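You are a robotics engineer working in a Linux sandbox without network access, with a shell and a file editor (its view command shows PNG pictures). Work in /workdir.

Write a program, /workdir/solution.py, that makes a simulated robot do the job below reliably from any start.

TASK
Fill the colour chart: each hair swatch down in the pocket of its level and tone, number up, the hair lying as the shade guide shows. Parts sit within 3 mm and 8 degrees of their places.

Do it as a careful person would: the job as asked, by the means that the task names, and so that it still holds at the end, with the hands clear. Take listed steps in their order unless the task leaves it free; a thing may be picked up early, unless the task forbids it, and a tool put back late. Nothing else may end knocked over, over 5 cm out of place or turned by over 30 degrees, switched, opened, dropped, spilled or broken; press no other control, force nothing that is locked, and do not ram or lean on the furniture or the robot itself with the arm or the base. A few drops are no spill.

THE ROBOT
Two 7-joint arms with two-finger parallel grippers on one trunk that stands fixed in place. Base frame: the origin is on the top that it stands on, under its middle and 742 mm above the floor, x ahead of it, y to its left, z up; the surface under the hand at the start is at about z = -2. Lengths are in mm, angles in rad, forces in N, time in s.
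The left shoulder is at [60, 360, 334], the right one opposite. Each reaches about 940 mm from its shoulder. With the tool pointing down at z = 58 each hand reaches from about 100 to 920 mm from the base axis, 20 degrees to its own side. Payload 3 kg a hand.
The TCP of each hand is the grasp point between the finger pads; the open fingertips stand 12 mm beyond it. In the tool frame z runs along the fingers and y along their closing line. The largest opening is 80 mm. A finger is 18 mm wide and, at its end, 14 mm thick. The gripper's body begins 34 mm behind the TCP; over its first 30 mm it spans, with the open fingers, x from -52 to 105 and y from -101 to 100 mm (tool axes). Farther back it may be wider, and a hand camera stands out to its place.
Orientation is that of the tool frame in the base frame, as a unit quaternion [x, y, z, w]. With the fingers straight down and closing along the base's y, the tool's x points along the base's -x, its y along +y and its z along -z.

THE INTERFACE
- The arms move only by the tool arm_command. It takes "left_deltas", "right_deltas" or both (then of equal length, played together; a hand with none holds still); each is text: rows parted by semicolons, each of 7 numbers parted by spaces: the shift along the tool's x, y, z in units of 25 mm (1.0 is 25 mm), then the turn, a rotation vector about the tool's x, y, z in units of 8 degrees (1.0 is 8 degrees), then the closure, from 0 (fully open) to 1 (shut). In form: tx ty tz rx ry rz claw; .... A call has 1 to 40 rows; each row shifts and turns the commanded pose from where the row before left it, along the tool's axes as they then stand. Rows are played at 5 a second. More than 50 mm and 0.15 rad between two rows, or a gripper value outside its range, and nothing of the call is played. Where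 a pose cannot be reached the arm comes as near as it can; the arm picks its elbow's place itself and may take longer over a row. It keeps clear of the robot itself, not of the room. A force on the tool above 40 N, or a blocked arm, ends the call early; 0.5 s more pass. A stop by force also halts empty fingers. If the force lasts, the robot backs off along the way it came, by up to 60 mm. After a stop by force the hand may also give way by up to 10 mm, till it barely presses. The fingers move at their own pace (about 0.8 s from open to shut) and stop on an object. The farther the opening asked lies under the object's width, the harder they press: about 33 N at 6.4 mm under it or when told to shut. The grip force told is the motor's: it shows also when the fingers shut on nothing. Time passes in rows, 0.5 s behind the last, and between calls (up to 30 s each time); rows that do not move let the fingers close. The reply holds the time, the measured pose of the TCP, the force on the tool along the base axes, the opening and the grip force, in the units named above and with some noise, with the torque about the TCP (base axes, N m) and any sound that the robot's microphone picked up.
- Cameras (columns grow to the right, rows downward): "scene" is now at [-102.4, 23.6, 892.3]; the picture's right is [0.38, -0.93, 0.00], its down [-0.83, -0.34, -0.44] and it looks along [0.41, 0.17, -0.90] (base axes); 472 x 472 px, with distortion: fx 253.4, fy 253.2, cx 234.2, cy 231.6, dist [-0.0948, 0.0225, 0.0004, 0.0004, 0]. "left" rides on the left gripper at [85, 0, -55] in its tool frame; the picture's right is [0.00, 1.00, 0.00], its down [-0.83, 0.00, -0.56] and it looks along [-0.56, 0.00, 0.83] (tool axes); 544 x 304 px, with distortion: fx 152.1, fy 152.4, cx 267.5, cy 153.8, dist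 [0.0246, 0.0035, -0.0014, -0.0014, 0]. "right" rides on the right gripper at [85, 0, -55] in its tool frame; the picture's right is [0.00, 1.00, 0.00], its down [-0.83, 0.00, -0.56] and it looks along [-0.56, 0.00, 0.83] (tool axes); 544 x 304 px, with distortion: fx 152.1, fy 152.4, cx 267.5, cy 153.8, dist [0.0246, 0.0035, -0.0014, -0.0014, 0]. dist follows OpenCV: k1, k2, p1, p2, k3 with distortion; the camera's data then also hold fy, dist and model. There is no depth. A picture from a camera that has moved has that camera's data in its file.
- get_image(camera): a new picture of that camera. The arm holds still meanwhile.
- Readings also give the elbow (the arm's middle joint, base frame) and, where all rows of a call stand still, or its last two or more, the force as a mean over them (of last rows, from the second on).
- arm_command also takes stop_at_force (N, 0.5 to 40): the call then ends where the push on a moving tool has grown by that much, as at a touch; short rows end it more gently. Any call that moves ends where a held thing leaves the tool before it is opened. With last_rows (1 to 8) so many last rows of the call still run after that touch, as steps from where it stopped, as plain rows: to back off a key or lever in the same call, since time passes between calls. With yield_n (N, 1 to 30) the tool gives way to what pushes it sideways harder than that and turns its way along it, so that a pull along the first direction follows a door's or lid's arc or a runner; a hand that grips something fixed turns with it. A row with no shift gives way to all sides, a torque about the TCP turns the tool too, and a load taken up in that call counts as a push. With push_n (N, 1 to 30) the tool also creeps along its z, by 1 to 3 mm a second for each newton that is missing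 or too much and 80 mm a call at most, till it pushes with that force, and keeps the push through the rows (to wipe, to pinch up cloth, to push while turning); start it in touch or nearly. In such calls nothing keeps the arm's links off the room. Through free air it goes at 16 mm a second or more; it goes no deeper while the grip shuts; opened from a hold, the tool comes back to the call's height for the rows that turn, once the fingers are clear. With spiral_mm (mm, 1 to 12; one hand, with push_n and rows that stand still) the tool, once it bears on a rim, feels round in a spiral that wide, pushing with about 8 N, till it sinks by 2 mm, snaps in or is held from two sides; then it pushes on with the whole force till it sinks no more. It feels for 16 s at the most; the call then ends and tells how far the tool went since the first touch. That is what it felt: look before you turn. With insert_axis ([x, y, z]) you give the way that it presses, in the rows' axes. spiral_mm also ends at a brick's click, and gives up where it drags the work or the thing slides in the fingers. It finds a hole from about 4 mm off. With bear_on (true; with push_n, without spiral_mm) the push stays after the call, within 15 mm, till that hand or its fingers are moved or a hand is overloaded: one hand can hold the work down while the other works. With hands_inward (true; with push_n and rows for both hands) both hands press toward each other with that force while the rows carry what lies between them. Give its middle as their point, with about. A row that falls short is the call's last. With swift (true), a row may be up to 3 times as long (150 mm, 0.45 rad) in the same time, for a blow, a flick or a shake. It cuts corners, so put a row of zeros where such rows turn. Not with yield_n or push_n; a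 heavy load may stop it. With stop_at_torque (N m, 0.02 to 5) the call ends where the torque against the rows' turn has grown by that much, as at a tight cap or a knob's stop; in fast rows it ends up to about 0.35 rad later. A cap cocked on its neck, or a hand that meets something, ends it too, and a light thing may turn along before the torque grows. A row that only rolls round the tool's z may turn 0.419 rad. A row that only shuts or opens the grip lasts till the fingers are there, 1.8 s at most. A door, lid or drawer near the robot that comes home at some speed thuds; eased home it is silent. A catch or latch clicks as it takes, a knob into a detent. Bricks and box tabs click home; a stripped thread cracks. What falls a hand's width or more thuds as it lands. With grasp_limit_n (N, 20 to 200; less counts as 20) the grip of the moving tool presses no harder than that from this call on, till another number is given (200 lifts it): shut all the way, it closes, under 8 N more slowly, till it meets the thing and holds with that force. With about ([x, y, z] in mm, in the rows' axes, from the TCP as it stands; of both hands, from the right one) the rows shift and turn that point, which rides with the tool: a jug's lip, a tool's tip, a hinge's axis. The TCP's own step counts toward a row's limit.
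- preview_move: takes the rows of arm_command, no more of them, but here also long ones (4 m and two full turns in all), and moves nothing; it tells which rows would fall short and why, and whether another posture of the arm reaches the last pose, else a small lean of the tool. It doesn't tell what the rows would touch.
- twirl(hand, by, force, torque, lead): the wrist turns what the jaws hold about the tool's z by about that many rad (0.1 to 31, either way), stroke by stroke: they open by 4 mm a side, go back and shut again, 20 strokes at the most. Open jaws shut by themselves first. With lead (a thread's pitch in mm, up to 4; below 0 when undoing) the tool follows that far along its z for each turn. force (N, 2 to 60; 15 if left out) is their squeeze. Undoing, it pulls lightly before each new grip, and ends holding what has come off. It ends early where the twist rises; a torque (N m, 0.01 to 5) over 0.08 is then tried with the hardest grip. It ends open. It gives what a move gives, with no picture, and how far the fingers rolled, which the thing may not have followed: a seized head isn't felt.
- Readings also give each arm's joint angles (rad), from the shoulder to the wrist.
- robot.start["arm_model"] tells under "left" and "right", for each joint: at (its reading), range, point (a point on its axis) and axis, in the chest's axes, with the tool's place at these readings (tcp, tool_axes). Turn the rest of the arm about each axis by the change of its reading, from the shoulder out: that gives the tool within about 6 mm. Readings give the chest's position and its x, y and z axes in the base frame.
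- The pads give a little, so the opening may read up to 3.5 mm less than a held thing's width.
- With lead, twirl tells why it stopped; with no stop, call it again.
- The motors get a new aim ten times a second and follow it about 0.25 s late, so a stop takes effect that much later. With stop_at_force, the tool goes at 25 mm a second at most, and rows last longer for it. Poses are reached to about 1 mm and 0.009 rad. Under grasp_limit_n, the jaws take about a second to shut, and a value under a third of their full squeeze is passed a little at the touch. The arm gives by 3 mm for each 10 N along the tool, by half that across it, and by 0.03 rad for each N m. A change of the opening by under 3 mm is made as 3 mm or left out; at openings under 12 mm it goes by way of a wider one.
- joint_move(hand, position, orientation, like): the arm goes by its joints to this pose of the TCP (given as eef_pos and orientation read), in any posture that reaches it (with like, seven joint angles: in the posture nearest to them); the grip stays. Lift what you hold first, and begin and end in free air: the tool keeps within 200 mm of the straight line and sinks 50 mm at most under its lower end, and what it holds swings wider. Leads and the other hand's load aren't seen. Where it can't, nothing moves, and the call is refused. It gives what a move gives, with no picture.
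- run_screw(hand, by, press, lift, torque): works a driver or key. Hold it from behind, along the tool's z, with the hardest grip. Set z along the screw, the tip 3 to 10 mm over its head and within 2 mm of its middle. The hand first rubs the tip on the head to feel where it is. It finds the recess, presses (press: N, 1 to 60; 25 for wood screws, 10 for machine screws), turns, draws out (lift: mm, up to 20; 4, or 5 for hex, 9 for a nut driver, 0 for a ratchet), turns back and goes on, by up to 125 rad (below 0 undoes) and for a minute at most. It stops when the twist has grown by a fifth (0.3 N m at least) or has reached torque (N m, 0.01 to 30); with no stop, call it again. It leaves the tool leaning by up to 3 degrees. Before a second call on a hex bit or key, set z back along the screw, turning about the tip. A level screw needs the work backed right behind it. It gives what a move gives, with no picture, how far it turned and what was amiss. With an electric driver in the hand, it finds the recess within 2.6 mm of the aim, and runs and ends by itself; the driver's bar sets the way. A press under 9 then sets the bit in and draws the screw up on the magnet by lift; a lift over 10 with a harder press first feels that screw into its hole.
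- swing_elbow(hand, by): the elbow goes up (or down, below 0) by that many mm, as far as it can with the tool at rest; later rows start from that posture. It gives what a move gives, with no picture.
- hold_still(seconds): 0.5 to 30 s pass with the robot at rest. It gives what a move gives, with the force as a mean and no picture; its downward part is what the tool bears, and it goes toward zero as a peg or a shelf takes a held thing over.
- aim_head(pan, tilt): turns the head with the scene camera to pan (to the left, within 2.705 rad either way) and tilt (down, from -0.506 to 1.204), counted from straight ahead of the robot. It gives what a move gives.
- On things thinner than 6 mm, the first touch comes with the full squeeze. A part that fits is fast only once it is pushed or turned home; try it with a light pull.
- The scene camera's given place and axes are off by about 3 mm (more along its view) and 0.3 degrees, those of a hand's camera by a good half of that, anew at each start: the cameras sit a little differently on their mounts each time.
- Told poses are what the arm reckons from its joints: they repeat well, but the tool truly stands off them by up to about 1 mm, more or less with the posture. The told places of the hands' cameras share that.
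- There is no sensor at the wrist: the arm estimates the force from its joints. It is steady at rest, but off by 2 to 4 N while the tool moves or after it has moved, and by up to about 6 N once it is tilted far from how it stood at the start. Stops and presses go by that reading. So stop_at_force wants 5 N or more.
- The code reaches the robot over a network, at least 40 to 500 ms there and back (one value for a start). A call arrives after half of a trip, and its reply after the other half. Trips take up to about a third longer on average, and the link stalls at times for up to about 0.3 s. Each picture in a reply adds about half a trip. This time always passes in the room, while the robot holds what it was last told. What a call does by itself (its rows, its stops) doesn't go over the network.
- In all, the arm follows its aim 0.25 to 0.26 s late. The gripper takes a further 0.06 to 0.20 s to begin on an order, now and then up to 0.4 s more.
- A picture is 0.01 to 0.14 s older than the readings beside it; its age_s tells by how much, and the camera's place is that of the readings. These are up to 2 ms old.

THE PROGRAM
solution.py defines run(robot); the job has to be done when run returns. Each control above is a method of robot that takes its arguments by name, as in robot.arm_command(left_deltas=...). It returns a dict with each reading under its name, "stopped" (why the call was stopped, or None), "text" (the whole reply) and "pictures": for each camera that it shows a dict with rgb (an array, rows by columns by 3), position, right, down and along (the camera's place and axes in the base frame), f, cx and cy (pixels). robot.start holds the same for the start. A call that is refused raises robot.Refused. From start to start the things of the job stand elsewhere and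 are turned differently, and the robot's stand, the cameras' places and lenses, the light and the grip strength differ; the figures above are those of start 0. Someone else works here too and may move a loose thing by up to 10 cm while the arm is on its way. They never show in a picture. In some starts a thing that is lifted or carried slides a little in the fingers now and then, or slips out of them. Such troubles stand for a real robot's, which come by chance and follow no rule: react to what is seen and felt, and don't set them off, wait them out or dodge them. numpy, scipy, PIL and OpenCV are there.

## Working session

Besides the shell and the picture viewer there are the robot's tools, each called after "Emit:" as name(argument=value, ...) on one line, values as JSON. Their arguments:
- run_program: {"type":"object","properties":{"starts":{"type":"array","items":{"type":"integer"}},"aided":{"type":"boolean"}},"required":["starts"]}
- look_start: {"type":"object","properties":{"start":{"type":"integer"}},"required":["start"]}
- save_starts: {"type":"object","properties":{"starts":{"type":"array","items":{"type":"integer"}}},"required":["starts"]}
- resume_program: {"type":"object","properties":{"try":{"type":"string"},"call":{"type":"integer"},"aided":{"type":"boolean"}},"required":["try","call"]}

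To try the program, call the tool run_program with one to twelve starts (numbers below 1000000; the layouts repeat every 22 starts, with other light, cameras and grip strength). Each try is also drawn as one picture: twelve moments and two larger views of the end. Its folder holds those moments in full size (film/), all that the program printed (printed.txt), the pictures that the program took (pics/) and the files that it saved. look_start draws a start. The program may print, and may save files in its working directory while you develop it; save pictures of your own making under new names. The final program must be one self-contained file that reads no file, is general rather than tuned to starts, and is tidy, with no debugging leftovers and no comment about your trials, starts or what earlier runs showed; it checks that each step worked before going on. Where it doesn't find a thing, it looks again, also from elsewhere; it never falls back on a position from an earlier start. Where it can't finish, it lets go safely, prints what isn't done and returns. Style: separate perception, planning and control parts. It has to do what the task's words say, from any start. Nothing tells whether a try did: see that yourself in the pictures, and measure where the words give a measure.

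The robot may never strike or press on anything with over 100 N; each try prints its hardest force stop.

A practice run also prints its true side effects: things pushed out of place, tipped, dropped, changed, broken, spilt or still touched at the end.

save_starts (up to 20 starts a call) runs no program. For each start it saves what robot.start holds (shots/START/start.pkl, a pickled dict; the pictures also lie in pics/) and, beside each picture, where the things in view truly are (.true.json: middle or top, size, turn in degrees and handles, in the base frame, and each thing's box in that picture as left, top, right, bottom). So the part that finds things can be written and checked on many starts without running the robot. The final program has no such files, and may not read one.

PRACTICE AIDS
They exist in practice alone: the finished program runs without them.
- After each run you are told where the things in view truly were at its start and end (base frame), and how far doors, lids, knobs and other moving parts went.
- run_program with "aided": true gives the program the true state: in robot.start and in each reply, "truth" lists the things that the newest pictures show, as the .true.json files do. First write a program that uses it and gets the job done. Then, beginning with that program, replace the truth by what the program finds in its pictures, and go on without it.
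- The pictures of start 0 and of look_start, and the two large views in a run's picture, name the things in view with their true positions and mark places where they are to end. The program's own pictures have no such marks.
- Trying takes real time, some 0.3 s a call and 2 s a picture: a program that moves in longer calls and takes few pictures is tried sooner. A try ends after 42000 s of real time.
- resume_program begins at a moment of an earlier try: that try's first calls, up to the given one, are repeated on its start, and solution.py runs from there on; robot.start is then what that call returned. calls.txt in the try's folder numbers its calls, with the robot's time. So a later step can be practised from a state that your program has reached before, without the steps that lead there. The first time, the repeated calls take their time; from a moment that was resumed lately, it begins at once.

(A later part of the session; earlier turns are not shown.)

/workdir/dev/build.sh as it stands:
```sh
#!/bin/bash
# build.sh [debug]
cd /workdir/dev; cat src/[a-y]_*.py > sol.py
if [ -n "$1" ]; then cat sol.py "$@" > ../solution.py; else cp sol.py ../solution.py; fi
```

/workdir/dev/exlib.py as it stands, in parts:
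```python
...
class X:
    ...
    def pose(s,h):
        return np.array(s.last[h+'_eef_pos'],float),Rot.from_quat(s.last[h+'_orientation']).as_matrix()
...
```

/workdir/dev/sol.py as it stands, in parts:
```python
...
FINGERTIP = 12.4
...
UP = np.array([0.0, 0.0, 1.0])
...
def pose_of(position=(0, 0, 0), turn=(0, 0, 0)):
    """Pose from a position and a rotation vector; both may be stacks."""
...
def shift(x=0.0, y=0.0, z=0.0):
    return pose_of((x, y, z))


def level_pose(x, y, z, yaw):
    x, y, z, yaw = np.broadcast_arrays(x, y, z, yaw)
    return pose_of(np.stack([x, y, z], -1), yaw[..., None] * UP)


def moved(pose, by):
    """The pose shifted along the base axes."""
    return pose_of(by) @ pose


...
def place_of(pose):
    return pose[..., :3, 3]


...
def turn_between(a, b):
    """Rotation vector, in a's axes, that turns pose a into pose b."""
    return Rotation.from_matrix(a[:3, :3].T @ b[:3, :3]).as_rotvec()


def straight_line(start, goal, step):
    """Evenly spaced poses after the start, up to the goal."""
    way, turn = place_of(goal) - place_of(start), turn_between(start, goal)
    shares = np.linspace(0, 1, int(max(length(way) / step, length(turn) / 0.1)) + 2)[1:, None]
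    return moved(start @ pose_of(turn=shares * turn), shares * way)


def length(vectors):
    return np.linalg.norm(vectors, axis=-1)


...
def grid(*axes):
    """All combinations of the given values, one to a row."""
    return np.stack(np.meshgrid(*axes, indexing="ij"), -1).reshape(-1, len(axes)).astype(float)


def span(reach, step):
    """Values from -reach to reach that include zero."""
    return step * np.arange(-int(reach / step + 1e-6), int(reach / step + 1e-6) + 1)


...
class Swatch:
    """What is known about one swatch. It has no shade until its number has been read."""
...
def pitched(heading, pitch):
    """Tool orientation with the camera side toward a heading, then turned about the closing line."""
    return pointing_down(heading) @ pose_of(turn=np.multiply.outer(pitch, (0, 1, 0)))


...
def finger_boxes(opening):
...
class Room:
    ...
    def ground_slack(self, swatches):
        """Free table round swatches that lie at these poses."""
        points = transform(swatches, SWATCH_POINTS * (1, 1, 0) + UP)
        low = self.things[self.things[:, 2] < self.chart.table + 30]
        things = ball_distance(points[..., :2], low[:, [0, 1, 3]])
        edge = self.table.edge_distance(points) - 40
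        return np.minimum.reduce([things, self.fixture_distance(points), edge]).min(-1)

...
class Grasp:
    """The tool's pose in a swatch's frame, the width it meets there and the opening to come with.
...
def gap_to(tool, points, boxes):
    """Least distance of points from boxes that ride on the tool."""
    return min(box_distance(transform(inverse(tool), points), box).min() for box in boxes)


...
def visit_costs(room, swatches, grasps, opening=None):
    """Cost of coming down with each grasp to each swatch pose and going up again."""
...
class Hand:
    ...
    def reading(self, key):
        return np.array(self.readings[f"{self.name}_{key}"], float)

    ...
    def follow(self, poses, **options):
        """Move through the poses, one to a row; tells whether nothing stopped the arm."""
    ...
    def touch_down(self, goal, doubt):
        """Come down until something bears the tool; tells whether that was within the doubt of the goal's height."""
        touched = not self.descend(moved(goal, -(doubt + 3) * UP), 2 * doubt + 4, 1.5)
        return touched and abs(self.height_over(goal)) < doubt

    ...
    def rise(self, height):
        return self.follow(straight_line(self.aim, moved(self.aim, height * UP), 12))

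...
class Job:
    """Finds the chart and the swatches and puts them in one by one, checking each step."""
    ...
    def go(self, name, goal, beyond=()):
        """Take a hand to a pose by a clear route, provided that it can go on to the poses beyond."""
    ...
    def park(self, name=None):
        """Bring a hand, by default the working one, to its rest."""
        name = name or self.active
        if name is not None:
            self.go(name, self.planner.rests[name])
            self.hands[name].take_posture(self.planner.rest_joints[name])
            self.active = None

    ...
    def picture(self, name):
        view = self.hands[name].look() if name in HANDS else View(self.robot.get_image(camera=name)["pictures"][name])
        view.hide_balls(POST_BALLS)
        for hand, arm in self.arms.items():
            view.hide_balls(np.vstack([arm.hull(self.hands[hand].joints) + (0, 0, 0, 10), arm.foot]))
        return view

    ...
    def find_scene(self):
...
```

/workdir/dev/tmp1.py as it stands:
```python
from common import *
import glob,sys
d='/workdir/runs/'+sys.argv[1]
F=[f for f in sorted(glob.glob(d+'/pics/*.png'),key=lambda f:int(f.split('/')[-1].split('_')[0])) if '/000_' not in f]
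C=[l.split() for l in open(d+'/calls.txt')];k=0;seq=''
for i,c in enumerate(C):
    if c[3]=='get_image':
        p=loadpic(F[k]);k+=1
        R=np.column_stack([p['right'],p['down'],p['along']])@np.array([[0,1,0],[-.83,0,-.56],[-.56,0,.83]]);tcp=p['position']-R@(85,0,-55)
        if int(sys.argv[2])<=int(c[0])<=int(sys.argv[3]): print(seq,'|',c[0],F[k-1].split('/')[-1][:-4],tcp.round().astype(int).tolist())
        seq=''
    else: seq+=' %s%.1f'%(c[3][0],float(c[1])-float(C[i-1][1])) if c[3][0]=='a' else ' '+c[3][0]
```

Emit:
run_program(starts=[2541,2542,2543,2544,2545,2546,2547,2548,2549,2550,2551], aided=false)

```text
start 2541: the program ran to its end; ended at 1349 s after 642 calls; force stops 0; side effects: none; picture: runs/047_start2541/film.png
truly, at the start (base frame, mm): hair swatch middle [308.0, -287.0, 3.0], turned 91.0 degrees; hair swatch middle [371.0, -430.0, 3.0], turned -38.0 degrees; hair swatch middle [315.0, 124.0, 3.0], turned -55.0 degrees; hair swatch middle [367.0, -345.0, 3.0], turned -18.0 degrees; hair swatch middle [160.0, 210.0, 3.0], turned 113.0 degrees; hair swatch middle [449.0, -330.0, 3.0], turned -30.0 degrees; hair swatch middle [211.0, -265.0, 3.0], turned 9.0 degrees; hair swatch middle [433.0, 108.0, 3.0], turned 48.0 degrees; hair swatch middle [519.0, 123.0, 3.0], turned -35.0 degrees; hair swatch middle [132.0, 106.0, 3.0], turned 8.0 degrees; hair swatch middle [79.0, -108.0, 3.0], turned 131.0 degrees; hair swatch middle [368.0, 224.0, 3.0], turned -164.0 degrees; hair swatch middle [201.0, -183.0, 3.0], turned 21.0 degrees; hair swatch middle [562.0, 202.0, 3.0], turned 99.0 degrees; hair swatch middle [476.0, 213.0, 3.0], turned 165.0 degrees; shade guide middle [611.0, -84.0, 126.0], turned -106.0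 degrees
truly, at the end (base frame, mm): hair swatch middle [439.0, -30.0, 13.0], turned -105.0 degrees; hair swatch middle [427.0, -73.0, 13.0], turned -105.0 degrees; hair swatch middle [416.0, -118.0, 13.0], turned -105.0 degrees; hair swatch middle [404.0, -163.0, 13.0], turned -106.0 degrees; hair swatch middle [372.0, -13.0, 13.0], turned -104.0 degrees; hair swatch middle [360.0, -57.0, 13.0], turned -105.0 degrees; hair swatch middle [349.0, -102.0, 13.0], turned -103.0 degrees; hair swatch middle [337.0, -146.0, 13.0], turned -105.0 degrees; hair swatch middle [306.0, 6.0, 13.0], turned -105.0 degrees; hair swatch middle [294.0, -39.0, 13.0], turned -105.0 degrees; hair swatch middle [282.0, -84.0, 13.0], turned -105.0 degrees; hair swatch middle [271.0, -128.0, 13.0], turned -105.0 degrees; hair swatch middle [239.0, 23.0, 13.0], turned -105.0 degrees; hair swatch middle [227.0, -21.0, 13.0], turned -104.0 degrees; hair swatch middle [215.0, -66.0, 13.0], turned -104.0 degrees; hair swatch middle [204.0, -111.0, 13.0], turned -105.0 degrees
Setback: the swatch has slipped out.
Setback: the swatch has slipped out.
Setback: swatch 8.3 has slipped.
All swatches are in their pockets.

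start 2542: the program ran to its end; ended at 844 s after 450 calls; force stops 0; side effects: none; picture: runs/047_start2542/film.png
truly, at the start (base frame, mm): hair swatch middle [302.0, 21.0, 9.0], turned -76.0 degrees; hair swatch middle [268.0, -58.0, 9.0], turned 21.0 degrees; hair swatch middle [263.0, -162.0, 9.0], turned 147.0 degrees; hair swatch middle [398.0, 522.0, 9.0], turned 160.0 degrees; hair swatch middle [456.0, -60.0, 9.0], turned -51.0 degrees; hair swatch middle [341.0, -204.0, 9.0], turned 8.0 degrees; hair swatch middle [559.0, 553.0, 9.0], turned 57.0 degrees; hair swatch middle [494.0, 506.0, 9.0], turned -157.0 degrees; hair swatch middle [341.0, 406.0, 9.0], turned -79.0 degrees; hair swatch middle [389.0, -30.0, 9.0], turned -166.0 degrees; hair swatch middle [507.0, -126.0, 9.0], turned 13.0 degrees; hair swatch middle [443.0, 451.0, 9.0], turned -166.0 degrees; hair swatch middle [478.0, 37.0, 9.0], turned 89.0 degrees; hair swatch middle [268.0, 456.0, 9.0], turned -176.0 degrees; shade guide middle [679.0, 239.0, 132.0], turned -84.0 degrees
truly, at the end (base frame, mm): hair swatch middle [451.0, 271.0, 19.0], turned -84.0 degrees; hair swatch middle [457.0, 226.0, 19.0], turned -85.0 degrees; hair swatch middle [462.0, 180.0, 19.0], turned -84.0 degrees; hair swatch middle [466.0, 135.0, 19.0], turned -85.0 degrees; hair swatch middle [383.0, 265.0, 19.0], turned -85.0 degrees; hair swatch middle [388.0, 219.0, 19.0], turned -84.0 degrees; hair swatch middle [392.0, 174.0, 19.0], turned -85.0 degrees; hair swatch middle [398.0, 127.0, 19.0], turned -84.0 degrees; hair swatch middle [314.0, 257.0, 19.0], turned -84.0 degrees; hair swatch middle [319.0, 211.0, 19.0], turned -84.0 degrees; hair swatch middle [324.0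, 166.0, 19.0], turned -84.0 degrees; hair swatch middle [328.0, 121.0, 19.0], turned -84.0 degrees; hair swatch middle [246.0, 251.0, 19.0], turned -84.0 degrees; hair swatch middle [250.0, 204.0, 19.0], turned -84.0 degrees; hair swatch middle [255.0, 159.0, 19.0], turned -84.0 degrees; hair swatch middle [260.0, 113.0, 19.0], turned -84.0 degrees
All swatches are in their pockets.

start 2543: the program ran to its end; ended at 783 s after 492 calls; force stops 0; side effects: none; picture: runs/047_start2543/film.png
truly, at the start (base frame, mm): hair swatch middle [200.0, -316.0, 1.0], turned -119.0 degrees; hair swatch middle [611.0, -324.0, 1.0], turned -122.0 degrees; hair swatch middle [212.0, 129.0, 1.0], turned 44.0 degrees; hair swatch middle [353.0, -358.0, 1.0], turned 167.0 degrees; hair swatch middle [136.0, 110.0, 1.0], turned -76.0 degrees; hair swatch middle [167.0, -205.0, 1.0], turned -146.0 degrees; hair swatch middle [323.0, -285.0, 1.0], turned -132.0 degrees; hair swatch middle [50.0, 209.0, 1.0], turned -73.0 degrees; hair swatch middle [259.0, 68.0, 1.0], turned -79.0 degrees; hair swatch middle [144.0, -118.0, 1.0], turned -56.0 degrees; hair swatch middle [473.0, -289.0, 1.0], turned -162.0 degrees; hair swatch middle [188.0, 224.0, 1.0], turned 90.0 degrees; hair swatch middle [465.0, -410.0, 1.0], turned -55.0 degrees; hair swatch middle [366.0, 184.0, 1.0], turned -87.0 degrees; hair swatch middle [404.0, -273.0, 1.0], turned -146.0 degrees; hair swatch middle [394.0, 302.0, 1.0], turned 43.0 degrees
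truly, at the end (base frame, mm): hair swatch middle [463.0, -7.0, 11.0], turned -77.0 degrees; hair swatch middle [473.0, -53.0, 11.0], turned -78.0 degrees; hair swatch middle [483.0, -98.0, 11.0], turned -77.0 degrees; hair swatch middle [493.0, -142.0, 11.0], turned -77.0 degrees; hair swatch middle [395.0, -23.0, 11.0], turned -77.0 degrees; hair swatch middle [405.0, -67.0, 11.0], turned -78.0 degrees; hair swatch middle [416.0, -112.0, 11.0], turned -78.0 degrees; hair swatch middle [427.0, -157.0, 11.0], turned -77.0 degrees; hair swatch middle [329.0, -38.0, 11.0], turned -77.0 degrees; hair swatch middle [339.0, -84.0, 11.0], turned -77.0 degrees; hair swatch middle [349.0, -129.0, 11.0], turned -77.0 degrees; hair swatch middle [359.0, -173.0, 11.0], turned -77.0 degrees; hair swatch middle [261.0, -54.0, 11.0], turned -77.0 degrees; hair swatch middle [271.0, -98.0, 11.0], turned -77.0 degrees; hair swatch middle [281.0, -143.0, 11.0], turned -78.0 degrees; hair swatch middle [292.0, -189.0, 11.0], turned -77.0 degrees
All swatches are in their pockets.

start 2544: the program ran to its end; ended at 1892 s after 1082 calls; force stops 2, the hardest at 52 N; side effects: none; picture: runs/047_start2544/film.png
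truly, at the start (base frame, mm): hair swatch middle [448.0, 6.0, 2.0], turned -8.0 degrees; hair swatch middle [92.0, 112.0, 2.0], turned -126.0 degrees; hair swatch middle [590.0, 307.0, 2.0], turned -173.0 degrees; hair swatch middle [154.0, -90.0, 2.0], turned 58.0 degrees; hair swatch middle [35.0, -90.0, 2.0], turned 114.0 degrees; hair swatch middle [272.0, -55.0, 2.0], turned 95.0 degrees; hair swatch middle [501.0, 81.0, 2.0], turned 127.0 degrees; hair swatch middle [512.0, 350.0, 2.0], turned -71.0 degrees; hair swatch middle [305.0, 384.0, 2.0], turned 121.0 degrees; hair swatch middle [382.0, -111.0, 2.0], turned -104.0 degrees; hair swatch middle [344.0, 509.0, 2.0], turned 78.0 degrees; hair swatch middle [328.0, -180.0, 2.0], turned 156.0 degrees; hair swatch middle [393.0, 362.0, 2.0], turned -129.0 degrees; hair swatch middle [229.0, -256.0, 2.0], turned -111.0 degrees; hair swatch middle [526.0, 550.0, 2.0], turned -60.0 degrees; shade guide middle [631.0, 36.0, 126.0], turned -124.0 degrees
truly, at the end (base frame, mm): hair swatch middle [461.0, 137.0, 12.0], turned -123.0 degrees; hair swatch middle [436.0, 98.0, 12.0], turned -124.0 degrees; hair swatch middle [409.0, 60.0, 12.0], turned -123.0 degrees; hair swatch middle [384.0, 21.0, 12.0], turned -123.0 degrees; hair swatch middle [403.0, 175.0, 12.0], turned -124.0 degrees; hair swatch middle [378.0, 137.0, 12.0], turned -124.0 degrees; hair swatch middle [352.0, 98.0, 12.0], turned -124.0 degrees; hair swatch middle [327.0, 60.0, 12.0], turned -124.0 degrees; hair swatch middle [346.0, 213.0, 12.0], turned -124.0 degrees; hair swatch middle [320.0, 175.0, 12.0], turned -124.0 degrees; hair swatch middle [295.0, 137.0, 12.0], turned -124.0 degrees; hair swatch middle [270.0, 98.0, 12.0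], turned -124.0 degrees; hair swatch middle [288.0, 251.0, 12.0], turned -123.0 degrees; hair swatch middle [264.0, 213.0, 12.0], turned -124.0 degrees; hair swatch middle [237.0, 174.0, 12.0], turned -123.0 degrees; hair swatch middle [212.0, 136.0, 12.0], turned -124.0 degrees
Setback: the swatch has slipped out.
Setback: swatch 10.3 didn't go into its pocket.
Setback: the fingers missed swatch 6.1.
All swatches are in their pockets.

start 2545: the program ran to its end; ended at 1223 s after 590 calls; force stops 0; side effects: none; picture: runs/047_start2545/film.png
truly, at the start (base frame, mm): hair swatch middle [521.0, -285.0, 8.0], turned -18.0 degrees; hair swatch middle [55.0, -160.0, 8.0], turned 124.0 degrees; hair swatch middle [323.0, 271.0, 8.0], turned -104.0 degrees; hair swatch middle [259.0, -387.0, 8.0], turned 20.0 degrees; hair swatch middle [473.0, 231.0, 8.0], turned 71.0 degrees; hair swatch middle [435.0, -320.0, 8.0], turned -74.0 degrees; hair swatch middle [277.0, -289.0, 8.0], turned -150.0 degrees; hair swatch middle [534.0, 54.0, 8.0], turned 20.0 degrees; hair swatch middle [189.0, 365.0, 8.0], turned 112.0 degrees; hair swatch middle [342.0, 372.0, 8.0], turned 68.0 degrees; hair swatch middle [448.0, -195.0, 8.0], turned -144.0 degrees; hair swatch middle [107.0, 105.0, 8.0], turned -172.0 degrees; hair swatch middle [369.0, -202.0, 8.0], turned 68.0 degrees; hair swatch middle [541.0, -54.0, 8.0], turned -2.0 degrees; hair swatch middle [158.0, -168.0, 8.0], turned -12.0 degrees; hair swatch middle [127.0, -88.0, 8.0], turned 153.0 degrees
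truly, at the end (base frame, mm): hair swatch middle [468.0, 28.0, 18.0], turned -90.0 degrees; hair swatch middle [467.0, -18.0, 18.0], turned -90.0 degrees; hair swatch middle [468.0, -65.0, 18.0], turned -90.0 degrees; hair swatch middle [468.0, -110.0, 18.0], turned -90.0 degrees; hair swatch middle [399.0, 27.0, 18.0], turned -90.0 degrees; hair swatch middle [399.0, -19.0, 18.0], turned -90.0 degrees; hair swatch middle [399.0, -64.0, 18.0], turned -91.0 degrees; hair swatch middle [398.0, -110.0, 18.0], turned -90.0 degrees; hair swatch middle [330.0, 28.0, 18.0], turned -90.0 degrees; hair swatch middle [330.0, -19.0, 18.0], turned -90.0 degrees; hair swatch middle [330.0, -64.0, 18.0], turned -91.0 degrees; hair swatch middle [329.0, -110.0, 18.0], turned -91.0 degrees; hair swatch middle [261.0, 27.0, 18.0], turned -90.0 degrees; hair swatch middle [261.0, -19.0, 18.0], turned -90.0 degrees; hair swatch middle [260.0, -63.0, 18.0], turned -90.0 degrees; hair swatch middle [260.0, -111.0, 18.0], turned -90.0 degrees
Setback: the swatch has slipped out.
All swatches are in their pockets.

start 2546: the program ran to its end; ended at 879 s after 524 calls; force stops 0; side effects: none; picture: runs/047_start2546/film.png
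truly, at the start (base frame, mm): hair swatch middle [500.0, -89.0, 3.0], turned 141.0 degrees; hair swatch middle [397.0, -135.0, 3.0], turned 60.0 degrees; hair swatch middle [301.0, 398.0, 3.0], turned -140.0 degrees; hair swatch middle [189.0, -283.0, 3.0], turned -96.0 degrees; hair swatch middle [415.0, 508.0, 3.0], turned -169.0 degrees; hair swatch middle [208.0, -183.0, 3.0], turned 53.0 degrees; hair swatch middle [465.0, -200.0, 3.0], turned 88.0 degrees; hair swatch middle [557.0, 274.0, 3.0], turned 71.0 degrees; hair swatch middle [370.0, 391.0, 3.0], turned 9.0 degrees; hair swatch middle [146.0, 239.0, 3.0], turned 162.0 degrees; hair swatch middle [325.0, -346.0, 3.0], turned 20.0 degrees; hair swatch middle [311.0, -90.0, 3.0], turned 114.0 degrees; hair swatch middle [470.0, 274.0, 3.0], turned 4.0 degrees; hair swatch middle [167.0, -13.0, 3.0], turned -36.0 degrees; hair swatch middle [371.0, 292.0, 3.0], turned -78.0 degrees; shade guide middle [700.0, 65.0, 127.0], turned -94.0 degrees
truly, at the end (base frame, mm): hair swatch middle [488.0, 130.0, 13.0], turned -95.0 degrees; hair swatch middle [484.0, 85.0, 13.0], turned -95.0 degrees; hair swatch middle [481.0, 38.0, 13.0], turned -94.0 degrees; hair swatch middle [477.0, -8.0, 13.0], turned -94.0 degrees; hair swatch middle [418.0, 135.0, 13.0], turned -94.0 degrees; hair swatch middle [416.0, 90.0, 13.0], turned -95.0 degrees; hair swatch middle [411.0, 44.0, 13.0], turned -94.0 degrees; hair swatch middle [409.0, -3.0, 13.0], turned -94.0 degrees; hair swatch middle [349.0, 140.0, 13.0], turned -95.0 degrees; hair swatch middle [346.0, 95.0, 13.0], turned -94.0 degrees; hair swatch middle [343.0, 48.0, 13.0], turned -94.0 degrees; hair swatch middle [340.0, 2.0, 13.0], turned -94.0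 degrees; hair swatch middle [281.0, 146.0, 13.0], turned -94.0 degrees; hair swatch middle [277.0, 99.0, 13.0], turned -93.0 degrees; hair swatch middle [274.0, 54.0, 13.0], turned -94.0 degrees; hair swatch middle [271.0, 7.0, 13.0], turned -94.0 degrees
Setback: swatch 6.6 has slipped.
Setback: the swatch has slipped out.
Setback: swatch 6.3 has slipped.
Setback: swatch 10.4 isn't where it was thought to be.
All swatches are in their pockets.

start 2547: the program ran to its end; ended at 827 s after 463 calls; force stops 0; side effects: none; picture: runs/047_start2547/film.png
truly, at the start (base frame, mm): hair swatch middle [353.0, -209.0, 7.0], turned -172.0 degrees; hair swatch middle [383.0, -314.0, 7.0], turned 5.0 degrees; hair swatch middle [347.0, 173.0, 7.0], turned 97.0 degrees; hair swatch middle [492.0, -6.0, 7.0], turned -167.0 degrees; hair swatch middle [373.0, 369.0, 7.0], turned 156.0 degrees; hair swatch middle [225.0, -322.0, 7.0], turned 116.0 degrees; hair swatch middle [461.0, -218.0, 7.0], turned 105.0 degrees; hair swatch middle [94.0, -137.0, 7.0], turned -107.0 degrees; hair swatch middle [476.0, 169.0, 7.0], turned -83.0 degrees; hair swatch middle [312.0, 249.0, 7.0], turned 142.0 degrees; hair swatch middle [392.0, -452.0, 7.0], turned -16.0 degrees; hair swatch middle [397.0, 265.0, 7.0], turned 122.0 degrees; hair swatch middle [254.0, -250.0, 7.0], turned -3.0 degrees; hair swatch middle [482.0, 279.0, 7.0], turned -6.0 degrees; hair swatch middle [331.0, -407.0, 7.0], turned -17.0 degrees; hair swatch middle [128.0, 223.0, 7.0], turned -61.0 degrees
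truly, at the end (base frame, mm): hair swatch middle [420.0, 17.0, 17.0], turned -89.0 degrees; hair swatch middle [420.0, -29.0, 17.0], turned -89.0 degrees; hair swatch middle [421.0, -75.0, 17.0], turned -90.0 degrees; hair swatch middle [422.0, -121.0, 17.0], turned -89.0 degrees; hair swatch middle [351.0, 15.0, 17.0], turned -89.0 degrees; hair swatch middle [352.0, -31.0, 17.0], turned -88.0 degrees; hair swatch middle [352.0, -77.0, 17.0], turned -88.0 degrees; hair swatch middle [353.0, -123.0, 17.0], turned -89.0 degrees; hair swatch middle [281.0, 14.0, 17.0], turned -88.0 degrees; hair swatch middle [282.0, -33.0, 17.0], turned -89.0 degrees; hair swatch middle [284.0, -78.0, 17.0], turned -89.0 degrees; hair swatch middle [284.0, -125.0, 17.0], turned -89.0 degrees; hair swatch middle [212.0, 12.0, 17.0], turned -88.0 degrees; hair swatch middle [213.0, -34.0, 17.0], turned -89.0 degrees; hair swatch middle [214.0, -79.0, 17.0], turned -88.0 degrees; hair swatch middle [215.0, -126.0, 17.0], turned -88.0 degrees
All swatches are in their pockets.

start 2548: the program ran to its end; ended at 932 s after 488 calls; force stops 1, the hardest at 40 N; side effects: none; picture: runs/047_start2548/film.png
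truly, at the start (base frame, mm): hair swatch middle [556.0, -135.0, 3.0], turned -90.0 degrees; hair swatch middle [151.0, -52.0, 3.0], turned -12.0 degrees; hair swatch middle [617.0, 443.0, 3.0], turned 96.0 degrees; hair swatch middle [413.0, -261.0, 3.0], turned 159.0 degrees; hair swatch middle [247.0, -62.0, 3.0], turned 166.0 degrees; hair swatch middle [344.0, -190.0, 3.0], turned 64.0 degrees; hair swatch middle [411.0, 435.0, 3.0], turned 173.0 degrees; hair swatch middle [515.0, 325.0, 3.0], turned -169.0 degrees; hair swatch middle [485.0, 533.0, 3.0], turned -2.0 degrees; hair swatch middle [542.0, -20.0, 3.0], turned 115.0 degrees; hair swatch middle [307.0, 322.0, 3.0], turned 80.0 degrees; hair swatch middle [350.0, -85.0, 3.0], turned -112.0 degrees; hair swatch middle [232.0, 401.0, 3.0], turned 102.0 degrees; hair swatch middle [227.0, -154.0, 3.0], turned 52.0 degrees; hair swatch middle [443.0, 301.0, 3.0], turned -75.0 degrees; shade guide middle [699.0, 148.0, 127.0], turned -90.0 degrees
truly, at the end (base frame, mm): hair swatch middle [476.0, 173.0, 13.0], turned -89.0 degrees; hair swatch middle [477.0, 127.0, 13.0], turned -89.0 degrees; hair swatch middle [478.0, 81.0, 13.0], turned -89.0 degrees; hair swatch middle [479.0, 35.0, 13.0], turned -89.0 degrees; hair swatch middle [407.0, 172.0, 13.0], turned -89.0 degrees; hair swatch middle [407.0, 126.0, 13.0], turned -89.0 degrees; hair swatch middle [408.0, 80.0, 13.0], turned -89.0 degrees; hair swatch middle [410.0, 34.0, 13.0], turned -89.0 degrees; hair swatch middle [339.0, 171.0, 13.0], turned -89.0 degrees; hair swatch middle [339.0, 125.0, 13.0], turned -89.0 degrees; hair swatch middle [340.0, 80.0, 13.0], turned -90.0 degrees; hair swatch middle [340.0, 34.0, 13.0], turned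 -89.0 degrees; hair swatch middle [269.0, 170.0, 13.0], turned -89.0 degrees; hair swatch middle [270.0, 124.0, 13.0], turned -89.0 degrees; hair swatch middle [270.0, 78.0, 13.0], turned -89.0 degrees; hair swatch middle [271.0, 31.0, 13.0], turned -89.0 degrees
Setback: the fingers missed swatch 6.1.
All swatches are in their pockets.

start 2549: the program ran to its end; ended at 1229 s after 641 calls; force stops 0; side effects: none; picture: runs/047_start2549/film.png
truly, at the start (base frame, mm): hair swatch middle [333.0, -97.0, 1.0], turned -10.0 degrees; hair swatch middle [116.0, -162.0, 1.0], turned 139.0 degrees; hair swatch middle [231.0, -178.0, 1.0], turned -7.0 degrees; hair swatch middle [199.0, 275.0, 1.0], turned -42.0 degrees; hair swatch middle [431.0, -231.0, 1.0], turned 154.0 degrees; hair swatch middle [465.0, -147.0, 1.0], turned 177.0 degrees; hair swatch middle [499.0, 444.0, 1.0], turned 136.0 degrees; hair swatch middle [519.0, 264.0, 1.0], turned 26.0 degrees; hair swatch middle [413.0, 484.0, 1.0], turned -10.0 degrees; hair swatch middle [322.0, -251.0, 1.0], turned -45.0 degrees; hair swatch middle [334.0, 413.0, 1.0], turned 117.0 degrees; hair swatch middle [120.0, 74.0, 1.0], turned 163.0 degrees; hair swatch middle [167.0, 190.0, 1.0], turned -63.0 degrees; hair swatch middle [182.0, -287.0, 1.0], turned 52.0 degrees; hair swatch middle [563.0, 169.0, 1.0], turned -172.0 degrees; shade guide middle [654.0, -88.0, 125.0], turned -103.0 degrees
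truly, at the end (base frame, mm): hair swatch middle [495.0, 95.0, 11.0], turned -105.0 degrees; hair swatch middle [483.0, 50.0, 11.0], turned -105.0 degrees; hair swatch middle [471.0, 6.0, 11.0], turned -105.0 degrees; hair swatch middle [460.0, -40.0, 11.0], turned -105.0 degrees; hair swatch middle [429.0, 112.0, 11.0], turned -105.0 degrees; hair swatch middle [417.0, 68.0, 11.0], turned -105.0 degrees; hair swatch middle [405.0, 23.0, 11.0], turned -105.0 degrees; hair swatch middle [393.0, -21.0, 11.0], turned -105.0 degrees; hair swatch middle [361.0, 129.0, 11.0], turned -105.0 degrees; hair swatch middle [349.0, 85.0, 11.0], turned -104.0 degrees; hair swatch middle [338.0, 40.0, 11.0], turned -105.0 degrees; hair swatch middle [327.0, -4.0, 11.0], turned -105.0 degrees; hair swatch middle [294.0, 147.0, 11.0], turned -104.0 degrees; hair swatch middle [283.0, 103.0, 11.0], turned -105.0 degrees; hair swatch middle [271.0, 58.0, 11.0], turned -104.0 degrees; hair swatch middle [259.0, 14.0, 11.0], turned -105.0 degrees
Setback: there is no clear way.
Setback: the arm was stopped on its way.
Setback: there is no clear way.
Setback: the fingers met something at swatch 6.6.
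All swatches are in their pockets.

start 2550: the program ran to its end; ended at 1118 s after 645 calls; force stops 0; side effects: none; picture: runs/047_start2550/film.png
truly, at the start (base frame, mm): hair swatch middle [485.0, -15.0, 2.0], turned -143.0 degrees; hair swatch middle [411.0, -235.0, 2.0], turned 66.0 degrees; hair swatch middle [62.0, 247.0, 2.0], turned -71.0 degrees; hair swatch middle [157.0, -232.0, 2.0], turned 110.0 degrees; hair swatch middle [216.0, 143.0, 2.0], turned -20.0 degrees; hair swatch middle [349.0, -376.0, 2.0], turned 83.0 degrees; hair swatch middle [489.0, -460.0, 2.0], turned 163.0 degrees; hair swatch middle [378.0, 205.0, 2.0], turned -175.0 degrees; hair swatch middle [209.0, 319.0, 2.0], turned 78.0 degrees; hair swatch middle [143.0, 246.0, 2.0], turned 127.0 degrees; hair swatch middle [362.0, -302.0, 2.0], turned 97.0 degrees; hair swatch middle [92.0, 71.0, 2.0], turned -63.0 degrees; hair swatch middle [308.0, -443.0, 2.0], turned -81.0 degrees; hair swatch middle [358.0, 328.0, 2.0], turned 118.0 degrees; hair swatch middle [506.0, -221.0, 2.0], turned 107.0 degrees; hair swatch middle [430.0, 137.0, 2.0], turned 81.0 degrees
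truly, at the end (base frame, mm): hair swatch middle [413.0, 19.0, 12.0], turned -80.0 degrees; hair swatch middle [422.0, -26.0, 12.0], turned -80.0 degrees; hair swatch middle [430.0, -72.0, 12.0], turned -80.0 degrees; hair swatch middle [438.0, -116.0, 12.0], turned -80.0 degrees; hair swatch middle [346.0, 7.0, 12.0], turned -80.0 degrees; hair swatch middle [354.0, -38.0, 12.0], turned -80.0 degrees; hair swatch middle [362.0, -84.0, 12.0], turned -80.0 degrees; hair swatch middle [369.0, -129.0, 12.0], turned -80.0 degrees; hair swatch middle [278.0, -5.0, 12.0], turned -80.0 degrees; hair swatch middle [286.0, -51.0, 12.0], turned -80.0 degrees; hair swatch middle [293.0, -96.0, 12.0], turned -79.0 degrees; hair swatch middle [302.0, -140.0, 12.0], turned -80.0 degrees; hair swatch middle [209.0, -17.0, 12.0], turned -80.0 degrees; hair swatch middle [217.0, -63.0, 12.0], turned -80.0 degrees; hair swatch middle [226.0, -108.0, 12.0], turned -80.0 degrees; hair swatch middle [233.0, -153.0, 12.0], turned -79.0 degrees
Setback: swatch 6.1 didn't go into its pocket.
Setback: the fingers met something at swatch 10.1.
Setback: the fingers met something at swatch 10.1.
Setback: the swatch has slipped out.
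Setback: the swatch has slipped out.
Setback: there is no clear way.
Setback: the swatch has slipped out.
All swatches are in their pockets.

start 2551: the program ran to its end; ended at 944 s after 443 calls; force stops 1, the hardest at 68 N; side effects: none; picture: runs/047_start2551/film.png
truly, at the start (base frame, mm): hair swatch middle [230.0, -222.0, 3.0], turned -147.0 degrees; hair swatch middle [342.0, -266.0, 3.0], turned 12.0 degrees; hair swatch middle [264.0, 273.0, 3.0], turned 75.0 degrees; hair swatch middle [436.0, -282.0, 3.0], turned 112.0 degrees; hair swatch middle [362.0, 355.0, 3.0], turned 51.0 degrees; hair swatch middle [322.0, -195.0, 3.0], turned 142.0 degrees; hair swatch middle [457.0, -405.0, 3.0], turned -80.0 degrees; hair swatch middle [345.0, 180.0, 3.0], turned -143.0 degrees; hair swatch middle [221.0, 193.0, 3.0], turned -163.0 degrees; hair swatch middle [517.0, 158.0, 3.0], turned -107.0 degrees; hair swatch middle [534.0, -366.0, 3.0], turned -20.0 degrees; hair swatch middle [128.0, 256.0, 3.0], turned -69.0 degrees; hair swatch middle [365.0, -372.0, 3.0], turned 66.0 degrees; hair swatch middle [385.0, 267.0, 3.0], turned -119.0 degrees; hair swatch middle [398.0, -197.0, 3.0], turned -51.0 degrees; hair swatch middle [116.0, 37.0, 3.0], turned -114.0 degrees
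truly, at the end (base frame, mm): hair swatch middle [474.0, 46.0, 13.0], turned -79.0 degrees; hair swatch middle [483.0, 0.0, 13.0], turned -79.0 degrees; hair swatch middle [492.0, -45.0, 13.0], turned -79.0 degrees; hair swatch middle [501.0, -90.0, 13.0], turned -79.0 degrees; hair swatch middle [406.0, 33.0, 13.0], turned -79.0 degrees; hair swatch middle [415.0, -12.0, 13.0], turned -79.0 degrees; hair swatch middle [425.0, -57.0, 13.0], turned -79.0 degrees; hair swatch middle [433.0, -102.0, 13.0], turned -79.0 degrees; hair swatch middle [339.0, 20.0, 13.0], turned -79.0 degrees; hair swatch middle [347.0, -25.0, 13.0], turned -79.0 degrees; hair swatch middle [356.0, -71.0, 13.0], turned -78.0 degrees; hair swatch middle [365.0, -117.0, 13.0], turned -79.0 degrees; hair swatch middle [271.0, 6.0, 13.0], turned -79.0 degrees; hair swatch middle [280.0, -39.0, 13.0], turned -78.0 degrees; hair swatch middle [289.0, -84.0, 13.0], turned -79.0 degrees; hair swatch middle [297.0, -129.0, 13.0], turned -79.0 degrees
Setback: swatch 10.6 isn't as it was thought to be.
All swatches are in their pockets.
```

```bash
cd /workdir/dev
python tmp1.py 047_start2551 290 443; cat ../runs/047_start2551/printed.txt
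```

```text
 a4.7 a1.8 a1.9 j p a7.2 j j j a2.9 | 298 344_left [504, 2, 55]
 a3.4 a1.3 a1.4 a1.3 a2.4 a1.9 a1.6 | 306 353_left [503, 5, 54]
 p a8.0 | 309 356_left [300, -343, 55]
 p a1.5 | 312 359_left [347, -365, 56]
 a4.7 a1.8 a1.8 p a7.9 | 318 365_left [291, 8, 55]
 a3.1 a2.8 a1.6 a1.6 | 323 371_left [290, 9, 56]
 p a2.5 | 326 374_left [185, 4, 58]
 p a1.5 | 329 377_left [136, 27, 56]
 a2.0 p a1.8 | 333 381_left [191, -6, 77]
 p a3.2 | 336 384_left [534, 154, 56]
 a5.6 a1.7 a1.8 p a2.7 | 342 391_left [366, -23, 57]
 a3.5 a2.3 a8.0 a1.6 a1.6 | 348 397_left [365, -22, 58]
 j j p a2.7 j j a2.8 j j p a3.1 a2.8 | 361 411_right [185, 7, 58]
 p a1.4 | 364 414_right [136, 28, 58]
 a4.8 a1.5 a1.9 p a2.8 | 370 420_right [318, -125, 57]
 a3.0 a1.2 a2.3 a1.8 a1.7 | 376 426_right [317, -125, 55]
 j j p a5.9 | 381 432_right [104, 213, 37]
 p a6.5 | 384 435_right [218, 222, 55]
 p a6.4 a2.9 a4.3 a1.8 | 390 441_right [137, 205, 65]
 j j j p a5.1 | 396 448_right [185, 184, 78]
 p a6.1 | 399 451_right [185, 246, 65]
 a5.0 a1.6 a1.9 p a1.8 a4.2 a1.5 a2.0 | 408 460_right [214, 204, 65]
 j j p a3.9 | 413 466_right [292, 208, 54]
 p a1.6 | 416 469_right [215, 209, 54]
 a4.7 a1.7 a1.9 p a3.3 | 422 475_right [383, -113, 55]
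 a3.5 a1.4 a2.5 a2.0 a1.8 | 428 481_right [383, -112, 53]
 p a1.6 | 431 484_right [440, -66, 87]
 p a1.6 | 434 487_right [363, -35, 88]
 p a2.5 | 437 490_right [585, -85, 87]
Setback: swatch 10.6 isn't as it was thought to be.
All swatches are in their pockets.
```

View /workdir/runs/047_start2551/film.png

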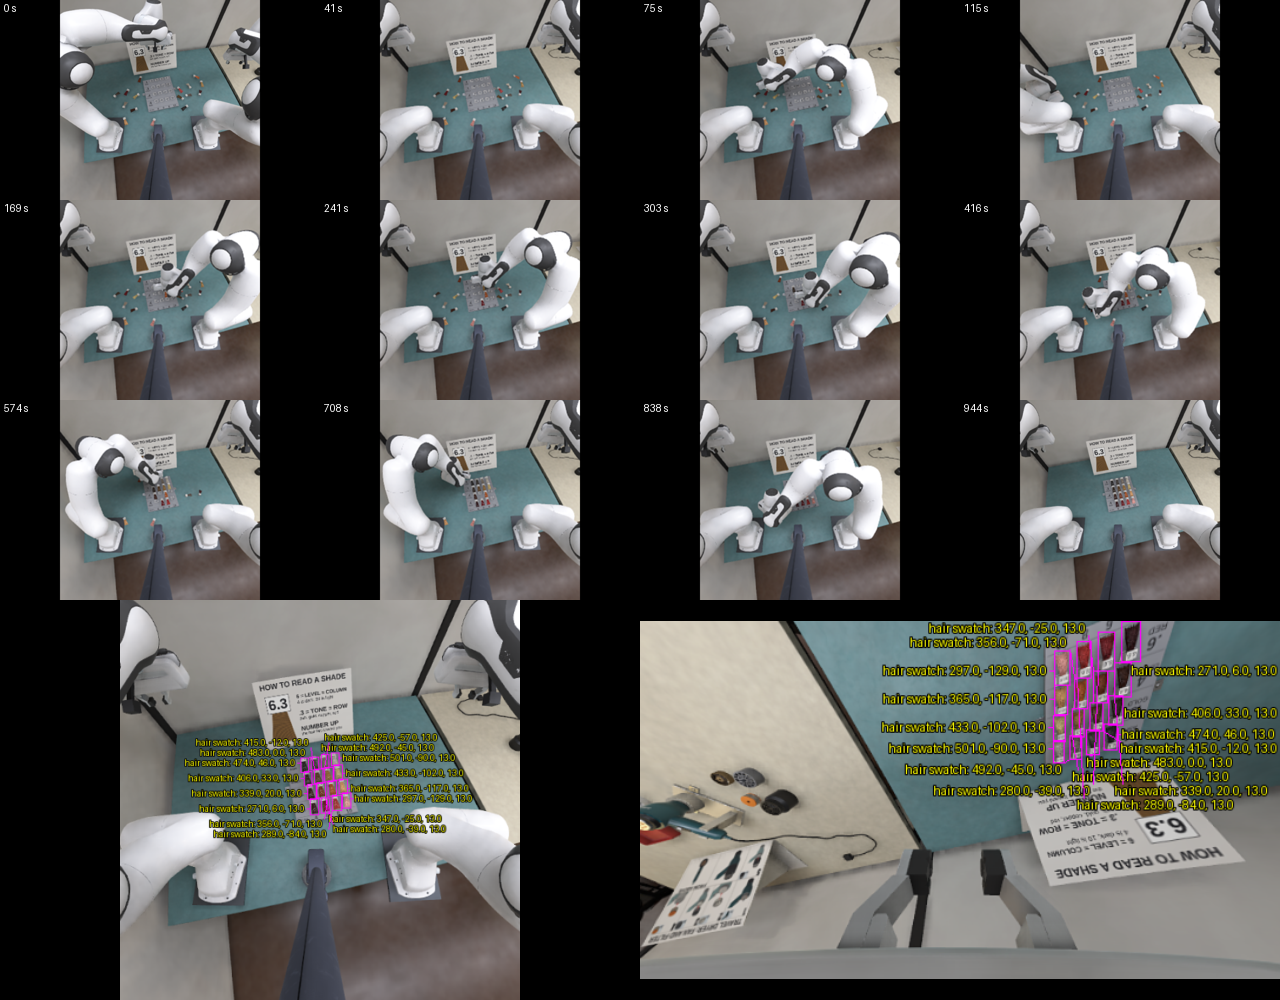

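```bash
cd /workdir/dev; cat > ../solution.py <<'EOF'
def run(robot):
    print(robot.start.get('stopped')); print(robot.start['text'][:1500])
EOF
```

```text
(no output)
```

Emit:
resume_program(try="047_start2551", call=387)

```text
start 2551: the program ran to its end; ended at 825 s after 0 calls; force stops 0; side effects: cc swatch is still touched; picture: runs/048_start2551/film.png
truly, at the start (base frame, mm): hair swatch middle [230.0, -222.0, 3.0], turned -147.0 degrees; hair swatch middle [342.0, -266.0, 3.0], turned 12.0 degrees; hair swatch middle [264.0, 273.0, 3.0], turned 75.0 degrees; hair swatch middle [436.0, -282.0, 3.0], turned 112.0 degrees; hair swatch middle [362.0, 355.0, 3.0], turned 51.0 degrees; hair swatch middle [322.0, -195.0, 3.0], turned 142.0 degrees; hair swatch middle [457.0, -405.0, 3.0], turned -80.0 degrees; hair swatch middle [345.0, 180.0, 3.0], turned -143.0 degrees; hair swatch middle [221.0, 193.0, 3.0], turned -163.0 degrees; hair swatch middle [517.0, 158.0, 3.0], turned -107.0 degrees; hair swatch middle [534.0, -366.0, 3.0], turned -20.0 degrees; hair swatch middle [128.0, 256.0, 3.0], turned -69.0 degrees; hair swatch middle [365.0, -372.0, 3.0], turned 66.0 degrees; hair swatch middle [385.0, 267.0, 3.0], turned -119.0 degrees; hair swatch middle [398.0, -197.0, 3.0], turned -51.0 degrees; hair swatch middle [116.0, 37.0, 3.0], turned -114.0 degrees
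truly, at the end (base frame, mm): hair swatch middle [501.0, -90.0, 13.0], turned -79.0 degrees; hair swatch middle [406.0, 33.0, 13.0], turned -79.0 degrees; hair swatch middle [425.0, -57.0, 13.0], turned -79.0 degrees; hair swatch middle [433.0, -102.0, 13.0], turned -79.0 degrees; hair swatch middle [347.0, -25.0, 13.0], turned -79.0 degrees; hair swatch middle [356.0, -71.0, 13.0], turned -78.0 degrees; hair swatch middle [128.0, 256.0, 2.0], turned -69.0 degrees; hair swatch middle [271.0, 6.0, 13.0], turned -79.0 degrees; hair swatch middle [280.0, -39.0, 13.0], turned -78.0 degrees; hair swatch middle [289.0, -84.0, 13.0], turned -79.0 degrees; hair swatch middle [297.0, -129.0, 13.0], turned -79.0 degrees
stopped in row 10 (right hand): the force on the tool changed by as much as was asked; the commanded pose now lies on the row's line, as far along as the tool got
clock: 824.9
left_eef_pos: [366.9, 391.4, 494.0]
left_orientation: [-0.048, 0.999, 0.001, 0.003]
left_ft_force: [-0.9, 1.8, 0.0]
left_wrist_torque: [-0.1, -0.22, 0.06]
left_gripper_width: 28.0
left_gripper_force: 0.1
left_joint angles: [-0.093, -0.782, -0.005, 2.349, -0.005, 1.571, 0.0]
left_elbow: [-103.0, 345.0, 616.2]
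right_eef_pos: [97.3, 222.4, 22.1]
right_orientation: [0.928, -0.33, -0.162, -0.059]
right_ft_force: [0.2, 0.9, 0.6]
right_wrist_torque: [-0.02, -0.12, 0.1]
right_gripper_width: 80.0
right_gripper_force: 0.1
right_joint angles: [0.812, 0.77, 0.581, 2.155, -0.358, 0.192, -0.883]
right_elbow: [212.1, -132.8, 513.1]
right joints allow a turn about the tool's z of: [0.0, 0.0]
chest position: [-0.2, 0.0, 334.1]
chest axes: [[1.0, 0.0, 0.0], [0.0, 1.0, 0.0], [0.0, 0.0, 1.0]]
head pan, tilt: [-0.028, 1.133]
stopped in row 10 (right hand): the force on the tool changed by as much as was asked; the commanded pose now lies on the row's line, as far along as the tool got
```

Emit:
resume_program(try="047_start2551", call=388)

```text
start 2551: the program ran to its end; ended at 829 s after 0 calls; force stops 1, the hardest at 68 N; side effects: none; picture: runs/049_start2551/film.png
truly, at the start (base frame, mm): hair swatch middle [230.0, -222.0, 3.0], turned -147.0 degrees; hair swatch middle [342.0, -266.0, 3.0], turned 12.0 degrees; hair swatch middle [264.0, 273.0, 3.0], turned 75.0 degrees; hair swatch middle [436.0, -282.0, 3.0], turned 112.0 degrees; hair swatch middle [362.0, 355.0, 3.0], turned 51.0 degrees; hair swatch middle [322.0, -195.0, 3.0], turned 142.0 degrees; hair swatch middle [457.0, -405.0, 3.0], turned -80.0 degrees; hair swatch middle [345.0, 180.0, 3.0], turned -143.0 degrees; hair swatch middle [221.0, 193.0, 3.0], turned -163.0 degrees; hair swatch middle [517.0, 158.0, 3.0], turned -107.0 degrees; hair swatch middle [534.0, -366.0, 3.0], turned -20.0 degrees; hair swatch middle [128.0, 256.0, 3.0], turned -69.0 degrees; hair swatch middle [365.0, -372.0, 3.0], turned 66.0 degrees; hair swatch middle [385.0, 267.0, 3.0], turned -119.0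 degrees; hair swatch middle [398.0, -197.0, 3.0], turned -51.0 degrees; hair swatch middle [116.0, 37.0, 3.0], turned -114.0 degrees
truly, at the end (base frame, mm): hair swatch middle [474.0, 46.0, 13.0], turned -79.0 degrees; hair swatch middle [483.0, 0.0, 13.0], turned -79.0 degrees; hair swatch middle [492.0, -45.0, 13.0], turned -79.0 degrees; hair swatch middle [501.0, -90.0, 13.0], turned -79.0 degrees; hair swatch middle [406.0, 33.0, 13.0], turned -79.0 degrees; hair swatch middle [415.0, -12.0, 13.0], turned -79.0 degrees; hair swatch middle [425.0, -57.0, 13.0], turned -79.0 degrees; hair swatch middle [433.0, -102.0, 13.0], turned -79.0 degrees; hair swatch middle [339.0, 20.0, 13.0], turned -79.0 degrees; hair swatch middle [347.0, -25.0, 13.0], turned -79.0 degrees; hair swatch middle [356.0, -71.0, 13.0], turned -78.0 degrees; hair swatch middle [167.0, 241.0, 3.0], turned -68.0 degrees; hair swatch middle [271.0, 6.0, 13.0], turned -79.0 degrees; hair swatch middle [280.0, -39.0, 13.0], turned -78.0 degrees; hair swatch middle [289.0, -84.0, 13.0], turned -79.0 degrees; hair swatch middle [297.0, -129.0, 13.0], turned -79.0 degrees
stopped in row 16 (right hand): the force on the tool passed its limit at 68 N (the readings are from after the stop); the commanded pose is now the measured one
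clock: 829.2
left_eef_pos: [366.9, 391.4, 494.0]
left_orientation: [-0.048, 0.999, 0.001, 0.003]
left_ft_force: [-1.0, 1.7, -0.1]
left_wrist_torque: [-0.09, -0.23, 0.06]
left_gripper_width: 28.0
left_gripper_force: 0.1
left_joint angles: [-0.093, -0.782, -0.005, 2.347, -0.005, 1.571, 0.0]
left_elbow: [-103.0, 345.0, 616.2]
right_eef_pos: [136.8, 206.1, 22.2]
right_orientation: [0.929, -0.326, -0.16, -0.072]
right_ft_force: [0.4, 0.3, -1.0]
right_wrist_torque: [-0.07, 0.07, 0.07]
right_gripper_width: 80.0
right_gripper_force: 0.1
right_joint angles: [0.712, 0.757, 0.595, 2.199, -0.382, 0.171, -0.951]
right_elbow: [232.1, -150.8, 517.1]
right joints allow a turn about the tool's z of: [1.396, -0.524]
chest position: [-0.2, 0.0, 334.1]
chest axes: [[1.0, 0.0, 0.0], [0.0, 1.0, 0.0], [0.0, 0.0, 1.0]]
head pan, tilt: [-0.028, 1.133]
stops so far: 1, the hardest at 68 N
stopped in row 16 (right hand): the force on the tool passed its limit at 68 N (the readings are from after the stop); the commanded pose is now the measured one
```

```bash
cd /workdir/dev; cat > ex16.py <<'EOF'
import re
def _p(*a): pass
def _fc(s):
    s.find_scene();sc,pl=s.scene,s.planner;s.park();s.picture('scene');z=sc.chart.table
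    TP=lambda:[level_pose(*t['centre'][:2],z,np.radians(t['yaw']))@shift(0,20) for t in DBG['truth'] if t['name']=='hair swatch' and t['tilt']<3]
    sc.swatches=[Swatch(p,np.eye(16)[k]-1) for k,p in enumerate(TP())]
    rng=np.random.default_rng(int(abs(sc.chart.pose[0,3])*100));Z={-19:13,-24:12,-29:10.5};n=0;T=collections.defaultdict(list);hand=s.hands['right'];hand.opening=80
    for _ in range(200):
        y=rng.choice([-19,-24]);d=rng.choice([30,45,60,90,120,135]);h,p,side=[(-15,-20,46),(0,-33,46),(30,-20,46),(150,52,46)][rng.integers(4)];v='ABCD'[n%4]
        g=Grasp(moved(pitched(*np.radians((h,p))),(0,y,Z[y]))@shift(9*np.sign(p),side,-FINGERTIP),0,80,0);step=pose_of(60*np.array([np.cos(np.radians(d)),np.sin(np.radians(d)),0]));best=[(99,None)]
        if gap_to(g.tool,grid(span(10,2),span(8,2),[21]),finger_boxes(80))<1: continue
        for w in sc.swatches:
            room=pl.room('right',w);P=np.array([w.pose,moved(w.pose,place_of(w.pose@step)/2-place_of(w.pose)/2),w.pose@step])
            if room.ground_slack(P).min()>6 and P[2,0,3]>140: best.append((visit_costs(room,P,[g]).max()+length(turn_between(hand.tool,w.pose@g.tool))/3,w))
        c,w=min(best,key=lambda b:b[0])
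        if c>4: continue
        t=w.pose@g.tool;P0=w.pose;way=place_of(P0@step)-place_of(P0)
        try: s.go('right',moved(t,20*UP),[t,w.pose@step@g.tool])
        except Setback: continue
        ok=hand.touch_down(t,5);line=lambda k:list(straight_line(hand.aim,moved(hand.aim,way),k));ax=(-hand.aim[2,:3]).tolist()
        if ok:
            if v=='A': hand.follow([hand.aim]*3+line(4),push_n=8,insert_axis=ax)
            if v=='B': hand.follow([hand.aim]*3+line(1.7),push_n=8,insert_axis=ax)
            if v=='C': hand.follow([hand.aim]*3+line(2.5),push_n=4,insert_axis=ax)
            if v=='D': hand.follow([hand.aim]*3+line(2.5),push_n=8,insert_axis=ax,stop_at_force=25)
            hand.aim=hand.tool
        st=str(hand.readings['stopped']);f=re.findall(r'limit at (\d+)',st);F=hand.reading('ft_force')
        hand.rise(75);s.picture('right')
        try: w.pose=min(TP(),key=lambda p:length(place_of(p)-place_of(P0)-way/2))
        except ValueError: sc.swatches.remove(w)
        went=round((place_of(w.pose)-place_of(P0))@way/60);print('R',v,y,d,h,p,int(ok),went,f,F,st[30:90]);T[v].append('%d'%went+('!'+f[0] if f else 's' if st!='None' else ''));n+=1
        if n==48: break
    for v in T: print(v,' '.join(T[v]))
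    print('.'*1200)
Job.fill_chart=_fc
Job.undone=lambda s:[]
EOF
./build.sh dbg.py ex16.py
```

```text
(no output)
```

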